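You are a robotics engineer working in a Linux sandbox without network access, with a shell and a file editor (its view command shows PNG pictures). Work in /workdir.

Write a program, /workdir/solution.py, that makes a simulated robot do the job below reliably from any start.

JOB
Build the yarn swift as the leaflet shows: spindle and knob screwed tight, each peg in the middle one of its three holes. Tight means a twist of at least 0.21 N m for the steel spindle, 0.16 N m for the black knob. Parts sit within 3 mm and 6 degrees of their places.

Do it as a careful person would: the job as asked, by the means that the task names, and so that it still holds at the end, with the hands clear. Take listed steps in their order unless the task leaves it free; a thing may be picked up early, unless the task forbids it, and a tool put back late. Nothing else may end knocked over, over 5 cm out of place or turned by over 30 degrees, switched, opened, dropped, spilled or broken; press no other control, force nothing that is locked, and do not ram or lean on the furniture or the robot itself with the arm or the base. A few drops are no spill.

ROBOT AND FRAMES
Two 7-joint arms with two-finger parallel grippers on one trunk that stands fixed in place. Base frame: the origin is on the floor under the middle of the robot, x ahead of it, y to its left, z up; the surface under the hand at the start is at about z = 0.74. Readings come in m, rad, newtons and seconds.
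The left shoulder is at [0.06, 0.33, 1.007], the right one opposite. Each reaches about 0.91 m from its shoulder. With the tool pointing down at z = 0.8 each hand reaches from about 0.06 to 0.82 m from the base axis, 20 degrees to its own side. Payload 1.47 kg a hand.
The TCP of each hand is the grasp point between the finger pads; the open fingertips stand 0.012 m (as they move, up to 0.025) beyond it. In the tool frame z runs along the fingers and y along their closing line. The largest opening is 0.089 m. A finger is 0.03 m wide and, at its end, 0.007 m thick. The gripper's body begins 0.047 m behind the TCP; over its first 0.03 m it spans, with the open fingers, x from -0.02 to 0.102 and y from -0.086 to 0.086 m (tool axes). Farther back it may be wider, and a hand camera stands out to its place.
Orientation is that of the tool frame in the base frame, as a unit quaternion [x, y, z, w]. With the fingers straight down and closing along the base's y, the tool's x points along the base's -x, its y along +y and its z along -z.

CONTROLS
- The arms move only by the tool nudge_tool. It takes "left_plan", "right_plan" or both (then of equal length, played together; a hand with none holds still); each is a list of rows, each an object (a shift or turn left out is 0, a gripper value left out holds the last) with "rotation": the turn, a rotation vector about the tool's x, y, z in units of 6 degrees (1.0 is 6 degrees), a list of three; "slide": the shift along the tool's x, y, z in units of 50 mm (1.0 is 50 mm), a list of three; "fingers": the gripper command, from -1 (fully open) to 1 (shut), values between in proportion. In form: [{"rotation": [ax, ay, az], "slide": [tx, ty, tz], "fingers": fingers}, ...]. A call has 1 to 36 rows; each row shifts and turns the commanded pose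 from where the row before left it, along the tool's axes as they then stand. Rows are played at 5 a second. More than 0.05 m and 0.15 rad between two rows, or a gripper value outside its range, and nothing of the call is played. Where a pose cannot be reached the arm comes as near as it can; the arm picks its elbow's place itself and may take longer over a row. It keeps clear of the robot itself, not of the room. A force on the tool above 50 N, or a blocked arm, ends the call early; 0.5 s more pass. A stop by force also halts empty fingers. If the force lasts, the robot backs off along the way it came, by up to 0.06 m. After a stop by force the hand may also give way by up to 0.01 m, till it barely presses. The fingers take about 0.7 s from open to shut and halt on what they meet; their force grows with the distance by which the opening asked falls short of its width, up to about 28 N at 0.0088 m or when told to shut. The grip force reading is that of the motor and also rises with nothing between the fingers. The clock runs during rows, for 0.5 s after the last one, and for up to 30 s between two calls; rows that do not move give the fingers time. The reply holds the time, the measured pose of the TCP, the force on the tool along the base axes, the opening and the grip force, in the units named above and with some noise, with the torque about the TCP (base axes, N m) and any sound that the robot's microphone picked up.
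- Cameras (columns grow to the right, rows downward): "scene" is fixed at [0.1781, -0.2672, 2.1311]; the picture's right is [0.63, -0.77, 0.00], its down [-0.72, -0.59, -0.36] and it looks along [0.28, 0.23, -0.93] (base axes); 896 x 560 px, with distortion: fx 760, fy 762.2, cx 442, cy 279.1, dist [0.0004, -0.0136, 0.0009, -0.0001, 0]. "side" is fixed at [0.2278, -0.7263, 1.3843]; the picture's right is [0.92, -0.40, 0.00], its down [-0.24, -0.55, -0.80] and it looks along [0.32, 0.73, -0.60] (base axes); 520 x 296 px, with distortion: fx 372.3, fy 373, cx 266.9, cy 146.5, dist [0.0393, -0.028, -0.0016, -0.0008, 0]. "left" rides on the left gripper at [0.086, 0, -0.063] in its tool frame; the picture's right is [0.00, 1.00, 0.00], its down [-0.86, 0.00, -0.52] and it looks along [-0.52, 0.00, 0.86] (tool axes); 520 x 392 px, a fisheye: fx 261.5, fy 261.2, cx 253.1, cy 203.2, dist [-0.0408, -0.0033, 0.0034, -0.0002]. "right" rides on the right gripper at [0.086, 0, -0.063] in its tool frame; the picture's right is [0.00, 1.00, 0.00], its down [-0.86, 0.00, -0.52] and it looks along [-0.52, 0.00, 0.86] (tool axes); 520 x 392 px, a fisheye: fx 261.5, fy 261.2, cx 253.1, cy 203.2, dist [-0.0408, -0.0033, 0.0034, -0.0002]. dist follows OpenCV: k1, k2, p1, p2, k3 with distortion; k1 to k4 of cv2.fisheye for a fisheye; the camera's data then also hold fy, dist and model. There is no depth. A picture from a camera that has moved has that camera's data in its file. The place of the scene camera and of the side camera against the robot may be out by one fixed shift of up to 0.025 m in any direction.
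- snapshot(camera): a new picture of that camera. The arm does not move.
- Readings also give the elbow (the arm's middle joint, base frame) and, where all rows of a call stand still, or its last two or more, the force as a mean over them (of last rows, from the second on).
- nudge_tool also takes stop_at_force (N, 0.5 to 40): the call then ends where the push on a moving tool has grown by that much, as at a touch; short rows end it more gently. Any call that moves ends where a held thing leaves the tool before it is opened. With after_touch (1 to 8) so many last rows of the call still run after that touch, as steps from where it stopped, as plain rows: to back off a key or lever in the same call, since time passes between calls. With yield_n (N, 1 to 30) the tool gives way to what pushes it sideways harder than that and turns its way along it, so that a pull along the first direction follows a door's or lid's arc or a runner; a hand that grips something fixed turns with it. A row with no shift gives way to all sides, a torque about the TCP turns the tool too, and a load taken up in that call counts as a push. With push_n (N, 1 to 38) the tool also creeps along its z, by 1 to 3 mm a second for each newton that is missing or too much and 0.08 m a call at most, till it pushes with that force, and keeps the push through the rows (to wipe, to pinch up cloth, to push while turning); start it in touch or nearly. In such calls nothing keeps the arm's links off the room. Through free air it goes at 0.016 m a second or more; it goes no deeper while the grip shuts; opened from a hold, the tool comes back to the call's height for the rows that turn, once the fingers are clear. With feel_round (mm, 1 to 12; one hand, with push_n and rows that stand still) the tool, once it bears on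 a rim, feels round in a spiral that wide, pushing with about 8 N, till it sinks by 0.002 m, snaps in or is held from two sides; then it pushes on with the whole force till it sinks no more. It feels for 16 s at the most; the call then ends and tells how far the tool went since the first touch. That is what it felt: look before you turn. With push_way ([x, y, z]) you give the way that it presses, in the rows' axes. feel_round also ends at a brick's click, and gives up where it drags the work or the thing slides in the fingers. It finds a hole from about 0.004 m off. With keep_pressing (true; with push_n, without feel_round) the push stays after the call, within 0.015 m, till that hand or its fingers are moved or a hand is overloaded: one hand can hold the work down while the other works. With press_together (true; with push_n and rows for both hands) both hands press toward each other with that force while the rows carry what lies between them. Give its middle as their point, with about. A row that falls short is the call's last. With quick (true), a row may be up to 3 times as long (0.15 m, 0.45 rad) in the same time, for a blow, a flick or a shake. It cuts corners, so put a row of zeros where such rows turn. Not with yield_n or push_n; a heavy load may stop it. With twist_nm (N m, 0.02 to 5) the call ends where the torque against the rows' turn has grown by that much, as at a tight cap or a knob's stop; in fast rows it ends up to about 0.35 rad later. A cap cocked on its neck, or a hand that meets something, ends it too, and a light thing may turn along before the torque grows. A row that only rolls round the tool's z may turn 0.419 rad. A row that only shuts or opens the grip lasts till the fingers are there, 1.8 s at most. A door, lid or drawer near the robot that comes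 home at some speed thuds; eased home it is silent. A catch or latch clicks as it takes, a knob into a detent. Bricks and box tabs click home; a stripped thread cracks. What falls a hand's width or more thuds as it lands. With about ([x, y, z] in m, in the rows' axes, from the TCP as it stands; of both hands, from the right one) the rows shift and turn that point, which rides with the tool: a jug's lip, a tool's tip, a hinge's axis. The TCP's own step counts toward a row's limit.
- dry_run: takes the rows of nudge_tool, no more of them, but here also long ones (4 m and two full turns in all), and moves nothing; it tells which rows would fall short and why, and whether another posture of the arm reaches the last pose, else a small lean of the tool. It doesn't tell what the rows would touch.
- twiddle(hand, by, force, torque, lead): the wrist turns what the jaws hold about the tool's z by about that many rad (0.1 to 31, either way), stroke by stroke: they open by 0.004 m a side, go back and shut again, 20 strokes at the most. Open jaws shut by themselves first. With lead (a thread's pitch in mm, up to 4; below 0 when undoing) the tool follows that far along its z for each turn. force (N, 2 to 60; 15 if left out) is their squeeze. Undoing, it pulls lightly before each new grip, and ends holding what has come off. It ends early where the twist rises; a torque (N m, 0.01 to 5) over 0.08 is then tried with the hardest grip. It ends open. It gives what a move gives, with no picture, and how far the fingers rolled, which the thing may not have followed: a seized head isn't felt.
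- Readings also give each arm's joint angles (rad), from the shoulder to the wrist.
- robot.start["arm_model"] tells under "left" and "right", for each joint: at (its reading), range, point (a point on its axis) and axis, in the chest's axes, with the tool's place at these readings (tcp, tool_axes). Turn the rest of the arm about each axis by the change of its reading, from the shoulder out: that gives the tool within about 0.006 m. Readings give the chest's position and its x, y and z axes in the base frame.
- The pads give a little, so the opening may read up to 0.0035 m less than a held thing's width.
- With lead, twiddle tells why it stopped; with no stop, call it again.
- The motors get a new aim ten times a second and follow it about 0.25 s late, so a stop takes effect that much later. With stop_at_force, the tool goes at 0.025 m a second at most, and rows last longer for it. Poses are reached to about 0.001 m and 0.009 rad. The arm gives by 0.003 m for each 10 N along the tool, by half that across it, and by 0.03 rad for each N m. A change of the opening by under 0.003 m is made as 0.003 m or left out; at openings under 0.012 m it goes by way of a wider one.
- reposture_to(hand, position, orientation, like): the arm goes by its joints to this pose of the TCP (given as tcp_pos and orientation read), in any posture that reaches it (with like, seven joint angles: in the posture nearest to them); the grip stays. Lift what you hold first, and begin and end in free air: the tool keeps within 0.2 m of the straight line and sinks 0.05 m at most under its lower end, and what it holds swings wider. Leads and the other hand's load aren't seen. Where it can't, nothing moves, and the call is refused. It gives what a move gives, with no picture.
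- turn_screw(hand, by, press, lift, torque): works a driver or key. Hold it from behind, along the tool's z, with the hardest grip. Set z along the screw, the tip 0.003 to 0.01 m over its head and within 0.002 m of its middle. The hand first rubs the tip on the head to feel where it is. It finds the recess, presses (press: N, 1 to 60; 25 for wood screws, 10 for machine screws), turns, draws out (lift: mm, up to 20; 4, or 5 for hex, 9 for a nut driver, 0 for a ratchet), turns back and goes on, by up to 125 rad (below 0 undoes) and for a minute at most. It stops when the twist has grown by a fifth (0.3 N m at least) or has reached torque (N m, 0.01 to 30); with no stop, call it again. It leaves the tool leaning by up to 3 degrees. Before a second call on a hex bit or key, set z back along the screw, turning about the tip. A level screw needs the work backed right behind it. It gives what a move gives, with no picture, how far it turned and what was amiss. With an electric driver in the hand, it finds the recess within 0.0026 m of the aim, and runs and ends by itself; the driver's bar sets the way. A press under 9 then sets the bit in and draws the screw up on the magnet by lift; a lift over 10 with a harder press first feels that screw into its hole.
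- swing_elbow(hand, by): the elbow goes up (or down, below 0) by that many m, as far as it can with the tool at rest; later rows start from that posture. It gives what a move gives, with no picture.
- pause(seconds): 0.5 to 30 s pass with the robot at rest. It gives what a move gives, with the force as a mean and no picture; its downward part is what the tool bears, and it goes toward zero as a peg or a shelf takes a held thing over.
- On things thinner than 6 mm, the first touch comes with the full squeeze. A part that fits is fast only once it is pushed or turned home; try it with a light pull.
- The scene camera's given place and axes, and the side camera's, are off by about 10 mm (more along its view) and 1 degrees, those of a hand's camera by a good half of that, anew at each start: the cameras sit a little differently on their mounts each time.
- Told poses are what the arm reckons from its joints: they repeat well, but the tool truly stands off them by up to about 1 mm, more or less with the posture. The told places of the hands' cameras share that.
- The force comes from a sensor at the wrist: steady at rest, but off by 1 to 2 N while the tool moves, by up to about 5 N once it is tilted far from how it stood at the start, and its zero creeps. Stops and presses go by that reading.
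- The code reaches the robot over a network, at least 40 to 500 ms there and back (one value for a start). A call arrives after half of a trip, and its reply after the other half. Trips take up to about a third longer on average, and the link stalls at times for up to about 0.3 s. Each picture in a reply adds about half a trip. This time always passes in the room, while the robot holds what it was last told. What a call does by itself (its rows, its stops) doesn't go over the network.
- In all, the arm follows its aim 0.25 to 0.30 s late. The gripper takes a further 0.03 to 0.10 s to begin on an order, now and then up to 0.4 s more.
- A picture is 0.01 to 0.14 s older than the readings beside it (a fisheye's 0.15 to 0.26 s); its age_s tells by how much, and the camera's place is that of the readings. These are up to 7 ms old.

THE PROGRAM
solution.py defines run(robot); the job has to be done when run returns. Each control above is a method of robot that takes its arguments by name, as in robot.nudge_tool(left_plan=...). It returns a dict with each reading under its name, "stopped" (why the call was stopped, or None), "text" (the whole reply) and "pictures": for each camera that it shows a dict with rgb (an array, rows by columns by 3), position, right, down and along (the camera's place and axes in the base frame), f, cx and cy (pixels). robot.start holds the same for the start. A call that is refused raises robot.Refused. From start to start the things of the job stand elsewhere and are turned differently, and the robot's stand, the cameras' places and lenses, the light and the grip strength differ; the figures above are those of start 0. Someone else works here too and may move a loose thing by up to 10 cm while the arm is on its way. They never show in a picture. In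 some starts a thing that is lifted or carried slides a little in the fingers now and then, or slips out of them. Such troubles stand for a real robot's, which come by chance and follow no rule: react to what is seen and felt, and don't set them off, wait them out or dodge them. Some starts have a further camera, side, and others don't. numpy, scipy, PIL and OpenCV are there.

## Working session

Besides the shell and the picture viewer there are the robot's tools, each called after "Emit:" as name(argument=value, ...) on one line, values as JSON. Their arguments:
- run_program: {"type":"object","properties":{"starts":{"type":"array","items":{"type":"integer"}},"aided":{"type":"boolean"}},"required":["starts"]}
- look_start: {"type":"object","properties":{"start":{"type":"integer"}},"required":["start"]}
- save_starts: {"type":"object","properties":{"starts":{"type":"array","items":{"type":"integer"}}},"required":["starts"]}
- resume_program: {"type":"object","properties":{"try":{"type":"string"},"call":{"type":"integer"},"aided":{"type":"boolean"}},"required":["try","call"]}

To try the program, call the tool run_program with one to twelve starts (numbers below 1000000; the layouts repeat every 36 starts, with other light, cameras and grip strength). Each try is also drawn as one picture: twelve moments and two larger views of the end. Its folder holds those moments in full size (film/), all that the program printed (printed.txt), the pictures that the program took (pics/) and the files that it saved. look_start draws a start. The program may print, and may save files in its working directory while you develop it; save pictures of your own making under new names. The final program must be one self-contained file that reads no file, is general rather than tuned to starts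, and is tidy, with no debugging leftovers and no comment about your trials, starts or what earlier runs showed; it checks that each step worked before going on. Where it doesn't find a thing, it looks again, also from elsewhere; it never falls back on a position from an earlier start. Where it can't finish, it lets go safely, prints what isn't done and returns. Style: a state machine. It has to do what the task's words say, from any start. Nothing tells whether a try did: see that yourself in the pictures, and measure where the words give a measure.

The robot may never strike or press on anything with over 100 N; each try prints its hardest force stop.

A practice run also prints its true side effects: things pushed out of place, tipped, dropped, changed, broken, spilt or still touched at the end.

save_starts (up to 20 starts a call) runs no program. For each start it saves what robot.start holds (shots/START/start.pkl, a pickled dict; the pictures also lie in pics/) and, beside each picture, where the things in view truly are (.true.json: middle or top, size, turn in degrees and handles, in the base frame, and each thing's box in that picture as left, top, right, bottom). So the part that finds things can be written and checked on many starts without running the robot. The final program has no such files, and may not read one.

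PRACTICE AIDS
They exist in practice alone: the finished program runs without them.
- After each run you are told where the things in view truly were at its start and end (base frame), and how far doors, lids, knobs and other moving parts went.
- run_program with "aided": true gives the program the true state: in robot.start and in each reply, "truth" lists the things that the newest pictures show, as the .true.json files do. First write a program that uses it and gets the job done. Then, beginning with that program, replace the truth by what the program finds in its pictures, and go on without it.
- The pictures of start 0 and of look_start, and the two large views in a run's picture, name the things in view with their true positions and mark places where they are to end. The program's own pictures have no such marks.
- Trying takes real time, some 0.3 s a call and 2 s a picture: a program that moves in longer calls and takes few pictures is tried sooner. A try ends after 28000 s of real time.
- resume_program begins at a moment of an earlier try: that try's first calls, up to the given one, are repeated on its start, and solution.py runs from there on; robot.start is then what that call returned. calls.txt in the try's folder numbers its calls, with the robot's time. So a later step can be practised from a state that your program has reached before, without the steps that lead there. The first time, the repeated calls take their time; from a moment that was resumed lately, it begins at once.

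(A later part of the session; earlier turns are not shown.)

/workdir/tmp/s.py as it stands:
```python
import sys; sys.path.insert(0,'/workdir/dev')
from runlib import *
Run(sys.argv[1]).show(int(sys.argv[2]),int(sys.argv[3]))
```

```bash
cd /workdir; python3 tmp/s.py 031_start23 124 150 | grep -v snap | cut -c1-150;  echo; python3 tmp/s.py 033_start29 109 130 | grep -v snap| cut -c1-150; echo; python3 tmp/s.py 033_start36 111 123 | grep -v snap| cut -c1-150; for r in 031_start23 033_start29 033_start35 033_start39 033_start61 033_start36 031_start18 031_start24 033_start48 033_start69; do echo $r $(awk '/SCREW spindle/{p=1} /CHECK spindle/{p=0} p&&/stroke/{print $3,$6,$(NF-1),$NF";"}' runs/$r/notes.txt | tail -3); done
```

```text
124 repos r 0 {} t370.4 [ 379.6 -439.9 1029.6] F [0.0, -0.2, -0.2] M [0.04, 0.02, -0.01] w30.1 
125 nudge l 21 {} t376.1 [468.  -16.2 826.2] F [-0.2, -0.1, -0.4] M [-0.03, -0.03, -0.02] w68.5 
127 nudge l 15 {'stop_at_force': 4} t381.0 [466.5 -15.5 769.9] F [-0.3, 0.1, -0.4] M [-0.04, -0.04, -0.02] w68.5 
128 nudge l 1 {} t383.1 [466.5 -15.4 769.9] F [-0.4, 0.1, -0.5] M [-0.03, -0.04, 0.0] w38.1 
129 nudge r 22 {} t388.8 [ 519.4 -108.3  897.1] F [-0.1, -0.3, 0.0] M [0.07, -0.05, 0.02] w51.2 
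131 nudge r 23 {'stop_at_force': 4} t395.3 [ 521.8 -109.3  796.9] F [0.0, -0.2, -0.2] M [0.08, -0.03, 0.04] w51.2 
132 nudge r 3 {} t396.9 [ 521.  -109.2  795.7] F [0.0, -0.2, -0.2] M [0.08, -0.03, 0.03] w51.2 
133 nudge r 1 {} t398.4 [ 520.8 -109.2  795.7] F [-1.0, -0.2, 0.0] M [0.03, -0.03, 0.03] w29.1 
134 nudge r 21 {'twist_nm': 0.36} t406.8 [ 514.  -106.6  796. ] F [-2.4, -1.0, 3.2] M [0.07, -0.06, 0.22] w28.8 
136 nudge r 8 {} t411.1 [ 522.4 -108.6  795.4] F [-0.3, -0.5, -0.3] M [0.11, -0.07, 0.0] w52.1 
137 nudge r 1 {} t412.8 [ 521.7 -108.2  795.3] F [-2.4, -0.1, -0.3] M [0.14, -0.03, 0.08] w29.1 
138 nudge r 21 {'twist_nm': 0.36} t420.5 [ 514.7 -107.   795.7] F [-4.5, -1.1, 1.8] M [-0.06, -0.08, 0.22] w28.8 
140 nudge r 8 {} t424.1 [ 522.8 -110.2  795.4] F [-0.1, -0.4, -0.2] M [0.1, -0.05, 0.02] w52.1 
141 nudge r 1 {} t425.8 [ 521.8 -109.1  795.2] F [-2.2, -0.2, -0.3] M [0.11, -0.12, 0.06] w29.1 
142 nudge r 21 {'twist_nm': 0.36} t431.8 [ 514.1 -107.4  795.6] F [-3.6, -1.5, 1.0] M [0.05, -0.05, 0.25] w28.8 
144 nudge r 8 {} t436.4 [ 523.4 -109.1  795.6] F [-0.3, -0.4, -0.3] M [0.1, -0.06, 0.01] w51.5 
145 nudge r 1 {} t438.1 [ 522.  -108.8  795.3] F [-3.3, -1.2, 0.7] M [0.09, -0.13, 0.06] w29.1 
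146 nudge r 21 {'twist_nm': 0.36} t445.3 [ 514.  -107.   795.3] F [-6.5, -2.8, 3.7] M [0.09, 0.07, 0.27] w28.8 
148 nudge r 8 {} t449.9 [ 524.1 -109.7  796.2] F [-0.4, -0.3, -0.3] M [0.09, -0.08, 0.0] w51.5 
149 nudge r 1 {} t451.5 [ 522.6 -109.   796. ] F [-3.3, -0.2, 0.7] M [0.07, -0.05, 0.1] w28.8 
150 nudge r 21 {'twist_nm': 0.36} t460.4 [ 514.5 -107.8  796.3] F [-5.7, -1.3, 2.8] M [0.07, 0.03, 0.22] w28.5 

109 repos r 0 {} t273.3 [ 380.3 -439.6 1029.4] F [-0.1, -0.2, -0.2] M [0.02, -0.01, 0.01] w30.0 
110 nudge l 19 {} t278.0 [547.2  73.5 825.3] F [-0.2, -0.4, -0.5] M [0.04, -0.01, 0.0] w67.5 
112 nudge l 15 {'stop_at_force': 4} t281.9 [546.   74.7 770.9] F [0.0, -0.4, -0.3] M [0.04, 0.0, 0.01] w67.5 
113 nudge l 3 {} t283.1 [546.9  74.3 769.7] F [0.3, -0.3, -0.2] M [0.03, 0.03, -0.01] w67.5 
114 nudge l 1 {} t284.9 [546.9  74.3 769.7] F [-0.2, -0.3, -0.5] M [-0.11, -0.24, -0.03] w38.1 
115 nudge r 20 {} t289.8 [479.6   1.1 896.1] F [0.2, 0.4, -0.3] M [-0.03, 0.02, 0.02] w51.3 
117 nudge r 23 {'stop_at_force': 4} t295.3 [480.1   1.  796.4] F [0.1, 0.3, -0.5] M [-0.01, 0.0, 0.02] w51.3 
118 nudge r 3 {} t296.5 [479.7   0.1 795.4] F [0.4, 0.1, -0.3] M [-0.01, 0.04, 0.06] w51.3 
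119 nudge r 1 {} t297.5 [479.4   0.2 795.5] F [0.6, 0.4, -0.6] M [0.04, -0.07, 0.02] w28.9 
120 nudge r 21 {'twist_nm': 0.36} t301.0 [476.6   1.  795.7] F [0.4, 0.4, -0.6] M [0.09, 0.09, -0.01] w28.9 stopped in row 8 (right hand): the torque 
122 nudge r 4 {} t302.8 [479.4   0.8 795.2] F [0.5, -0.1, -0.5] M [0.04, 0.05, 0.06] w52.1 
123 nudge r 1 {} t303.8 [479.1   0.9 795.2] F [-0.3, 0.5, -0.7] M [0.03, -0.04, 0.03] w28.9 
124 nudge r 21 {'twist_nm': 0.36} t309.4 [472.    4.7 795.4] F [-4.1, -1.7, -0.3] M [0.2, 0.12, 0.23] w28.4 
126 nudge r 8 {} t312.0 [481.7   0.2 795.4] F [0.4, 0.2, -0.6] M [0.01, 0.03, 0.05] w51.6 
127 nudge r 1 {} t313.2 [480.4   0.9 795.1] F [-2.7, 0.5, 0.4] M [0.01, 0.11, 0.09] w28.9 
128 nudge r 21 {'twist_nm': 0.36} t319.7 [473.3   4.4 795.6] F [-5.5, -0.6, 0.8] M [0.23, 0.13, 0.31] w28.4 
130 nudge r 8 {} t322.3 [483.2  -0.7 795. ] F [0.0, 0.2, -0.5] M [0.01, 0.0, 0.02] w51.6 

111 repos r 0 {} t289.4 [ 380.  -439.9 1029.3] F [-0.2, 0.4, 0.0] M [-0.07, -0.05, -0.01] w30.0 
112 nudge l 19 {} t294.4 [453.4 131.6 825.5] F [-0.2, 0.8, 0.2] M [-0.07, -0.02, -0.02] w68.3 
114 nudge l 15 {'stop_at_force': 4} t298.6 [453.  130.8 770.5] F [-0.3, 0.8, 0.7] M [-0.02, 0.0, -0.01] w68.3 
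115 nudge l 1 {} t300.5 [453.  130.7 770.7] F [-0.3, 1.0, 0.8] M [-0.08, 0.11, -0.07] w38.0 
116 nudge r 26 {} t306.8 [501.4  33.8 914.9] F [-1.6, -0.4, -0.4] M [0.06, -0.19, -0.18] w51.2 
118 nudge r 27 {'stop_at_force': 4} t313.5 [498.9  34.6 797.4] F [-1.9, -0.4, -0.5] M [0.07, -0.23, -0.21] w51.2 
119 nudge r 3 {} t314.9 [498.4  34.7 796.5] F [-1.4, -0.3, -0.8] M [0.09, -0.17, -0.15] w51.2 
120 nudge r 1 {} t316.2 [498.3  34.7 796.5] F [-1.3, -0.3, -0.8] M [0.11, -0.11, -0.11] w29.0 
121 nudge r 21 {'twist_nm': 0.36} t320.3 [495.8  35.  796.7] F [-1.8, -0.6, -0.4] M [0.03, -0.28, -0.32] w28.7 stopped in row 8 (right hand): the torq
123 nudge r 4 {} t322.6 [498.5  34.9 796.4] F [-1.7, -0.1, -0.8] M [0.06, -0.2, -0.2] w51.2 
031_start23 25.64 -6.2] 0.03 False; 30.88 -7.7] 0.01 False; 36.12 -7.5] -0.03 False;
033_start29 25.70 -6.4] -0.01 False; 30.95 -7.7] 0.03 False; 36.19 -8.1] -0.02 False;
033_start35 25.53 -6.5] 0.02 False; 30.78 -7.0] 0.02 False; 36.02 -8.0] 0.08 False;
033_start39 25.52 -7.2] 0.03 False; 30.76 -7.2] 0.02 False; 36.01 -8.7] 0.04 False;
033_start61 25.64 -6.7] 0.02 False; 30.88 -7.7] 0.03 False; 36.12 -8.9] 0.02 False;
033_start36 25.66 -6.0] 0.02 False; 30.90 -7.1] -0.01 False; 36.15 -8.8] 0.03 False;
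031_start18 25.60 -5.7] 0.01 False; 30.85 -7.0] 0.02 False; 36.09 -7.8] -0.01 False;
031_start24 25.54 -6.4] 0.02 False; 30.78 -7.0] 0.03 False; 36.02 -8.4] 0.04 False;
033_start48 25.46 -6.6] 0.03 False; 30.70 -6.7] 0.03 False; 35.94 -8.1] 0.03 False;
033_start69 25.68 -6.0] 0.01 False; 30.92 -7.0] -0.01 False; 36.17 -8.4] 0.05 False;
```

```bash
cd /workdir; ls; wc -l src/*.py solution.py; cat src/g_machine.py
```

```text
dev
pics
runs
shots
solution.py
src
start0
tmp
   312 src/a_geometry.py
   556 src/b_vision.py
   203 src/c_arms.py
   315 src/d_plan.py
   322 src/e_scene.py
   453 src/f_skills.py
   421 src/g_machine.py
  2543 solution.py
  5125 total


# ---------------------------------------------------------------------------------------------
# The state machine
# ---------------------------------------------------------------------------------------------

class State(Enum):
    SURVEY = auto()
    NEXT_STEP = auto()
    CLEAR_WAY = auto()
    TURN_ARMS = auto()
    FETCH = auto()
    HAND_OVER = auto()
    MOUNT = auto()
    SCREW = auto()
    PRESS = auto()
    CHECK = auto()
    TIGHTEN = auto()
    INSPECT = auto()
    RECOVER = auto()
    SEARCH = auto()
    SET_DOWN = auto()
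    GIVE_UP = auto()
    DONE = auto()


PEG_STATION = 115 * DEG
PEG_SLACK = 3.5 * MM
MOST_MISHAPS, MOST_STATES = 12, 100


class Builder(Hands):
    """Each state is the method of its name, which gives the next state."""

    def __init__(self, robot):
        super().__init__(robot)
        self.step = STEPS[0]
        self.transfer = self.fitter = None
        self.turning = 0.0
        self.mishaps, self.states = Counter(), Counter()
        self.interrupted = State.SURVEY
        self.trouble_spot = None

    def run(self, state=State.SURVEY):
        while state is not State.DONE:
            self.states[self.step] += 1
            if self.states[self.step] > MOST_STATES:
                state = State.GIVE_UP
            mark(self, state)  #DEV
            try:
                state = getattr(self, f"on_{state.name.lower()}")()
            except Mishap as mishap:
                print(f"{self.step.name}: {mishap}")
                note("MISHAP", mishap)  #DEV
                self.mishaps[self.step] += 1
                self.failures[self.attempt] += 1
                if state not in (State.RECOVER, State.SEARCH):
                    self.interrupted, self.trouble_spot = state, self.spot_of(mishap)
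                state = State.RECOVER if self.mishaps[self.step] <= MOST_MISHAPS else State.GIVE_UP

    def on_survey(self):
        rig, self.scene = self.rig, Scene()
        for hand in HANDS:
            rig.reposture(hand, self.parking(hand))
        views, bars = self.survey(), []
        for kind in BARS:
            bars += [part(kind, guess) for guess in candidates(kind, np.eye(4), views, bars, WHOLE_TABLE, TABLE, 1)]
        rig.mounts = calibrate(views, bars, rig.mounts)
        self.scene.loose = [body for body in bars if judge(body, views, bars)]
        if not self.find_all(views):
            return State.GIVE_UP
        self.scene.lay_out(views)
        return State.NEXT_STEP

    def further_views(self):
        """Yields more and more views, each lot with the place it is of: the block, the whole table, then its parts from close by."""
        scene = self.scene
        if self.loads:
            self.on_set_down()
        if "block" in scene.fixtures and {"peg", "spindle"} & set(scene.missing([])):
            place = scene.fixtures["block"].middle + 0.04 * UP
            yield self.look_at(place, 2), place
        self.park_both()
        yield self.survey(), self.trouble_spot
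        for x, y in itertools.product((0.62, 0.4), (-0.25, 0.0, 0.25)):
            place = np.array([x, y, TABLE + 0.04])
            yield self.look_at(place, 2), place

    def find_all(self, views):
        """Takes stock, and looks from elsewhere as long as something is missing. True if the step can go on."""
        for more, place in itertools.chain([([], self.trouble_spot)], self.further_views()):
            views += more
            missing = self.scene.take_stock(views, list(self.carried().values()), place)
            note("missing", missing)  #DEV
            if not missing:
                return True
        print("Not found: " + ", ".join(missing))
        at_hand = self.step.kind not in missing or any(body.kind == self.step.kind for body in self.scene.loose)
        return at_hand and not {"swift", "block"} & set(missing)

    def peg_hand(self):
        return "left" if self.scene.fixtures["block"].place[1] > self.scene.swift.centre[1] else "right"

    def peg_turn(self, step):
        """How far the arms must turn, clockwise where it is far, to bring a peg's hole to its station."""
        swift = self.scene.swift
        angle = SIDE[self.peg_hand()] * PEG_STATION - bearing(swift.seat(step)[:3, 3] - swift.centre)
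        return wrap(angle + 135 * DEG) - 135 * DEG

    def arms_offset(self):
        """How far the arms must turn to stand to the feet as in the leaflet."""
        yaws = self.scene.swift.yaws
        return wrap(yaws["beech foot"] + STEP["beech arm"].angle - yaws["beech arm"] + 60 * DEG, np.pi) - 60 * DEG

    def on_next_step(self):
        scene, swift = self.scene, self.scene.swift
        for step in swift.fitted:
            if step.torque and step not in swift.tight:
                self.step = step
                if swift.fitted[step] > PITCH:
                    return State.SCREW
                self.turning = wrap(self.arms_offset(), np.pi / 2) if step.kind == "knob" else 0.0
                return State.TURN_ARMS if abs(self.turning) > 6 * DEG else State.TIGHTEN
        for step, gap in swift.fitted.items():
            if step.kind == "peg" and gap > PEG_SLACK and self.mishaps[step] < 4:
                self.step, self.turning = step, self.peg_turn(step)
                return State.TURN_ARMS if abs(self.turning) > 20 * DEG else State.PRESS
        pending = swift.pending()
        if not pending:
            self.turning = self.arms_offset()
            return State.TURN_ARMS if abs(self.turning) > 3 * DEG else State.INSPECT
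        if any(map(scene.adopt, pending if pending[0].kind == "peg" else pending[:1])):
            return State.NEXT_STEP
        self.step = pending[0]
        if self.step.kind == "peg":
            self.step = max(pending, key=self.peg_turn)
            self.turning = self.peg_turn(self.step)
            if abs(self.turning) > 20 * DEG:
                return State.TURN_ARMS
        return State.CLEAR_WAY if scene.in_the_way(swift, self.step) else State.FETCH

    def free_spots(self, planner, body, for_both):
        """Yields poses on free spots for each of the part's attitudes, the usual one first."""
        room = FEET_ROOM if body.kind in ("spacer", "spindle", "beech arm", "walnut foot") else ARMS_ROOM
        for attitude in ATTITUDES[body.kind]:
            yield planner.free_spots(body, attitude, self.scene.area, self.scene.swift.centre, room + 0.012, for_both)

    def plan_aside(self, body, for_both=False):
        """A transfer that lays the part on a free spot, as near as can be to its usual attitude."""
        planner, grips = self.planner(targets=[body]), GRIPS[body.kind] + LEANING_GRIPS.get(body.kind, [])
        transfers = (planner.carry(body, grips, np.eye(4), spots) for spots in self.free_spots(planner, body, for_both))
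        return next(filter(None, transfers), None)

    def lay_aside(self, body, transfer):
        self.pick(body, transfer.take)
        self.scene.loose.append(self.put_down(transfer.give, np.eye(4)))

    def on_clear_way(self):
        for body in sorted(self.scene.in_the_way(self.scene.swift, self.step), key=lambda body: body.shape.radius):
            if transfer := self.plan_aside(body):
                note("aside", body.kind, transfer.take.hand, transfer.cost, transfer.give.variant[:2, 3])  #DEV
                self.lay_aside(body, transfer)
                return State.NEXT_STEP
        raise Mishap("the parts in the way cannot be moved")

    def mounting(self):
        """The pose at which the step's part is let go or begins to turn, and what the hand must be able to do there."""
        step = self.step
        options = {"rise": step.entry - step.home + 0.03}
        if step.torque:
            options["sequel"] = lambda tool: [tool @ turn(z=angle) for angle in np.arange(0.5, 4.1, 0.5)]
        return moved(self.scene.swift.seat(step), step.drive * UP * bool(step.torque)), options

    def plan_fetch(self, body):
        planner, (seat, options) = self.planner(targets=[body]), self.mounting()
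        grips = [grip for grip in GRIPS[body.kind] if grip.mounts]
        hands = [self.peg_hand()] if body.kind == "peg" else HANDS
        return (planner.carry(body, grips, seat, symmetries(body.kind), hands, **options)
                or planner.hand_over(body, grips, seat, symmetries(body.kind), hands, **options))

    def on_fetch(self):
        """Takes up the step's part. Where no grip suits, it is laid out anew, or else a neighbour of it."""
        bodies = self.scene.parts_for(self.step)
        if not bodies:
            raise Mishap(f"the {self.step.kind} is missing")
        for body in bodies + self.scene.neighbours(bodies[0]):
            if transfer := body in bodies and self.plan_fetch(body):
                note("plan", transfer.take.hand, transfer.give.hand, transfer.take.cost, transfer.take.grip.cost, transfer.give.cost, transfer.take.opening * 1000)  #DEV
                self.transfer = transfer
                self.pick(body, transfer.take)
                return State.HAND_OVER if transfer.receiver else State.MOUNT
            if transfer := self.plan_aside(body, for_both=True):
                note("regrasp", body.kind, transfer.take.hand, transfer.cost, transfer.take.grip.cost, transfer.give.variant[:2, 3])  #DEV
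                self.lay_aside(body, transfer)
                return State.NEXT_STEP
        raise Mishap(f"there is no way to grip the {self.step.kind}", bodies[0].middle)

    def on_hand_over(self):
        self.hand_over(self.transfer)
        return State.MOUNT

    def on_mount(self):
        step, swift, (hand,) = self.step, self.scene.swift, self.loads
        self.fitter, (seat, options) = hand, self.mounting()
        give = self.planner(hand).stance(hand, self.loads[hand].grip, seat, symmetries(step.kind), False, **options)
        if give is None:
            raise Mishap("the hand cannot take it to its place")
        if step is STEPS[0]:
            self.put_down(give, seat)
            swift.add(step)
        elif step.kind == "peg":
            self.hold_arm(OTHER[hand])
            self.stand_peg(hand, step, give.variant)
            del self.loads[hand]
            swift.add(step, step.drive)
            return State.PRESS
        else:
            self.let_in(hand, step, give.variant)
            swift.add(step, step.drive)
            if step.torque:
                return State.SCREW
            self.release(hand, give.opening)
        return State.CHECK

    def on_screw(self):
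        step, swift = self.step, self.scene.swift
        if not self.loads:
            stance = self.planner(targets=[step.name]).hold(
                HANDS, GRIPS[step.kind][:1], swift.bodies()[step.name].pose, symmetries(step.kind), **self.mounting()[1])
            if stance is None:
                raise Mishap(f"there is no way to reach the {step.kind}")
            self.park(OTHER[stance.hand])
            part_pose = self.reach_swift(stance, step.name)
            self.shut(stance.hand, stance.grip.width)
            self.take_up(stance, swift.bodies()[step.name], part_pose)
        (self.fitter, load), = self.loads.items()
        self.screw_in(self.fitter, step)
        self.release(self.fitter, load.grip.width + 0.022)
        return State.CHECK

    def on_press(self):
        step, swift = self.step, self.scene.swift
        hand = self.fitter = self.peg_hand()
        if not self.anchors:
            self.park(hand)
            self.hold_arm(OTHER[hand])
            stance = self.planner(hand, [step.name]).hold([hand], GRIPS["peg"][:1], swift.bodies()[step.name].pose, symmetries("peg"))
            if stance is None:
                raise Mishap("there is no way to reach the peg")
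            self.reach_swift(stance, step.name)
        swift.add(step, self.press(hand, swift.seat(step)))
        self.release(hand, 0.04, 0.09 * UP)
        self.release(OTHER[hand])
        if swift.fitted[step] > PEG_SLACK:
            raise Mishap("it does not go home")
        return State.CHECK

    def hold_arm(self, hand):
        """Grips the far end of the arm that takes the peg, so that it cannot tip."""
        swift, step = self.scene.swift, self.step
        arm = swift.bodies()[step.on].pose
        stance = self.planner(hand, ROTOR).hold([hand], ARM_HOLDS, arm, [turn(z=step.angle + np.pi)])
        if stance is None:
            raise Mishap("there is no way to hold the arm")
        self.hold_swift(stance, step.on)

    def on_check(self):
        view = self.rig.look(self.fitter)
        self.sight_swift([view])
        self.confirm(self.step, [view])
        self.failures.clear()
        return State.NEXT_STEP

    def confirm(self, step, views):
        """Makes sure that a fitted part is at its place."""
        swift = self.scene.swift
        body = swift.bodies()[step.name]
        match = fit(body, views, self.scene.bodies(but=[step.name]), (0.7, 0.7, 3, 0, 0, 0), reaches=(5, 4, 3, 3))
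        truth_note(self.rig, body)  #DEV
        note("check", step.name, (match.body.place - body.place) * 1000, match.share, match.count, match.shown)  #DEV
        if match.refuted or (match and step.kind in BARS and (match.body.place - body.place)[2] > 5 * MM):
            del swift.fitted[step]
            raise Mishap(f"the {step.name} is not at its place")

    def plan_tightening(self):
        """A stance that holds a foot, the foot's name, and a stance of the other hand that turns the screw."""
        step, swift, arms, holds, best = self.step, self.scene.swift, self.rig.arms, [], (np.inf,)
        bodies, grips = swift.bodies(), COLLAR_HOLDS if step.kind == "spindle" else GRIPS["knob"][:1]
        for name in FEET:
            planner = self.planner(targets=[name])
            holds += [(holder, name) for hand, grip, end in itertools.product(HANDS, FOOT_HOLDS, symmetries(name))
                      if (holder := planner.stance(hand, grip, bodies[name].pose, [end]))]
        for holder, name in sorted(holds, key=lambda hold: hold[0].cost):
            if holder.cost + 2.0 > best[0]:
                break
            holding = Body("gripper", gripper(holder.opening), holder.tool(bodies[name].pose))
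            beside = cKDTree(arms[holder.hand].span(holding.pose))
            hand = OTHER[holder.hand]
            worker = self.planner(targets=[step.name], extra=[holding]).hold(
                [hand], grips, bodies[step.name].pose, symmetries(step.kind),
                sequel=lambda tool: arc(tool, swift.centre, -TIGHTENING_STROKE, 0.27),
                penalty=lambda tool: 30 * max(0.28 - beside.query(arms[hand].span(tool))[0].min(), 0))
            if worker and holder.cost + worker.cost < best[0]:
                best = holder.cost + worker.cost, holder, name, worker
        if len(best) == 1:
            raise Mishap("there is no way to hold the feet")
        note("tighten plan", best[0], len(holds))  #DEV
        return best[1:]

    def on_tighten(self):
        holder, foot, worker = self.plan_tightening()
        self.park(worker.hand)
        self.hold_swift(holder, foot)
        twist = self.tighten(worker, self.step)
        self.scene.swift.locate([self.rig.look(worker.hand)], self.scene.around_swift())
        self.park(worker.hand)
        self.release(holder.hand)
        if twist < self.step.torque:
            raise Mishap("it does not get tight")
        print(f"{self.step.name}: tightened with {twist:.2f} N m")
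        self.scene.swift.add(self.step)
        self.scene.swift.tight.add(self.step)
        return State.NEXT_STEP

    def on_turn_arms(self):
        swift, planner = self.scene.swift, self.planner(targets=ROTOR)
        bodies = swift.bodies()
        for angle in self.turning * np.array([1, 0.5, 0.25]):
            stances = {name: planner.hold(HANDS, ARM_HOLDS, bodies[name].pose, symmetries(name),
                                          sequel=lambda tool: arc(tool, swift.centre, angle, 0.15)) for name in ARMS}
            if name := min(filter(stances.get, stances), key=lambda name: stances[name].cost, default=None):
                break
        else:
            raise Mishap("there is no way to turn the arms")
        stance = stances[name]
        note("turn", name, stance.hand, stance.cost, np.degrees(angle))  #DEV
        self.park(OTHER[stance.hand])
        yaw = swift.yaws[name]
        self.hold_swift(stance, name)
        angle += yaw - swift.yaws[name]
        self.turn_about(stance.hand, swift.centre, angle, 0.08)
        note("turned", self.rig.force(stance.hand))  #DEV
        swift.spin(ARMS, angle)
        self.release(stance.hand)
        self.sight_swift([self.rig.look(stance.hand)])
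        return State.NEXT_STEP

    def on_inspect(self):
        views = self.look_at(self.scene.swift.centre + 0.1 * UP, 2)
        self.sight_swift(views)
        for step in STEPS[-5:]:
            self.confirm(step, views)
        self.park_both()
        self.report()
        return State.DONE

    def park_both(self, but=()):
        for hand in sorted(set(HANDS) - set(but), key=lambda hand: -self.rig.pose(hand)[2, 3]):
            self.park(hand)

    def free_hands(self):
        """Lifts a load out of the work, then lets go of whatever else is held."""
        for hand in sorted(set(HANDS) - self.parked, key=lambda hand: hand not in self.loads):
            self.back_off(hand)

    def spot_of(self, mishap):
        busy = list(self.loads) or set(HANDS) - self.parked or HANDS
        x, y, _ = np.mean([self.rig.pose(hand)[:3, 3] for hand in busy], 0) if mishap.place is None else mishap.place
        return np.array([x, y, TABLE + 0.04])

    def on_recover(self):
        self.free_hands()
        self.park_both(but=self.loads)
        return State.SURVEY if self.interrupted is State.SURVEY else State.SEARCH

    def on_search(self):
        swift, views = self.scene.swift, self.look_at(self.trouble_spot, 2 if self.loads else 3)
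        if not self.find_all(views):
            return State.GIVE_UP
        if self.step in swift.fitted and self.interrupted in (State.MOUNT, State.SCREW, State.PRESS, State.CHECK):
            self.confirm(self.step, nearest(views, swift.bodies()[self.step.name].middle, 3))
        if not self.loads:
            if not swift.fitted:
                self.scene.swift = self.scene.choose_site()
            return State.NEXT_STEP
        if self.interrupted not in (State.HAND_OVER, State.MOUNT, State.SCREW) or self.mishaps[self.step] % 3 == 0:
            return State.SET_DOWN
        return State.HAND_OVER if self.interrupted is State.HAND_OVER else State.MOUNT

    def on_set_down(self):
        """Lays the load on a free spot: as it usually lies if the hand can, else as it is held."""
        (hand, load), = self.loads.items()
        body, planner = self.carried()[hand], self.planner(hand)
        grip = Grip(inverse(load.body.pose), load.grip.width, 0.0, False)
        as_held = planner.free_spots(body, pose(body.pose[:3, :3]), self.scene.area, self.scene.swift.centre, ARMS_ROOM, True)
        for spots in itertools.chain(self.free_spots(planner, body, True), [as_held]):
            if stance := planner.stance(hand, grip, np.eye(4), spots, False):
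                self.scene.loose.append(self.put_down(stance, np.eye(4)))
                return State.NEXT_STEP
        raise Mishap(f"there is no room to lay the {body.kind} down")

    def on_give_up(self):
        for action in (self.free_hands, lambda: self.loads and self.on_set_down(), self.park_both):
            try:
                action()
            except Mishap as mishap:
                print(f"while letting go: {mishap}")
        self.report()
        return State.DONE

    def report(self):
        swift = self.scene.swift or Swift(None, 0.0)
        undone = [f"{step.name} not fitted" for step in swift.pending()]
        undone += [f"{step.name} not tight" for step in swift.fitted if step.torque and step not in swift.tight]
        undone += [f"{step.name} not home" for step, gap in swift.fitted.items() if gap > PEG_SLACK]
        undone += ["the finished swift not found again"] * swift.lost
        print("Not done: " + "; ".join(undone) if undone else "The swift is built.")


def run(robot):
    Builder(robot).run()
```

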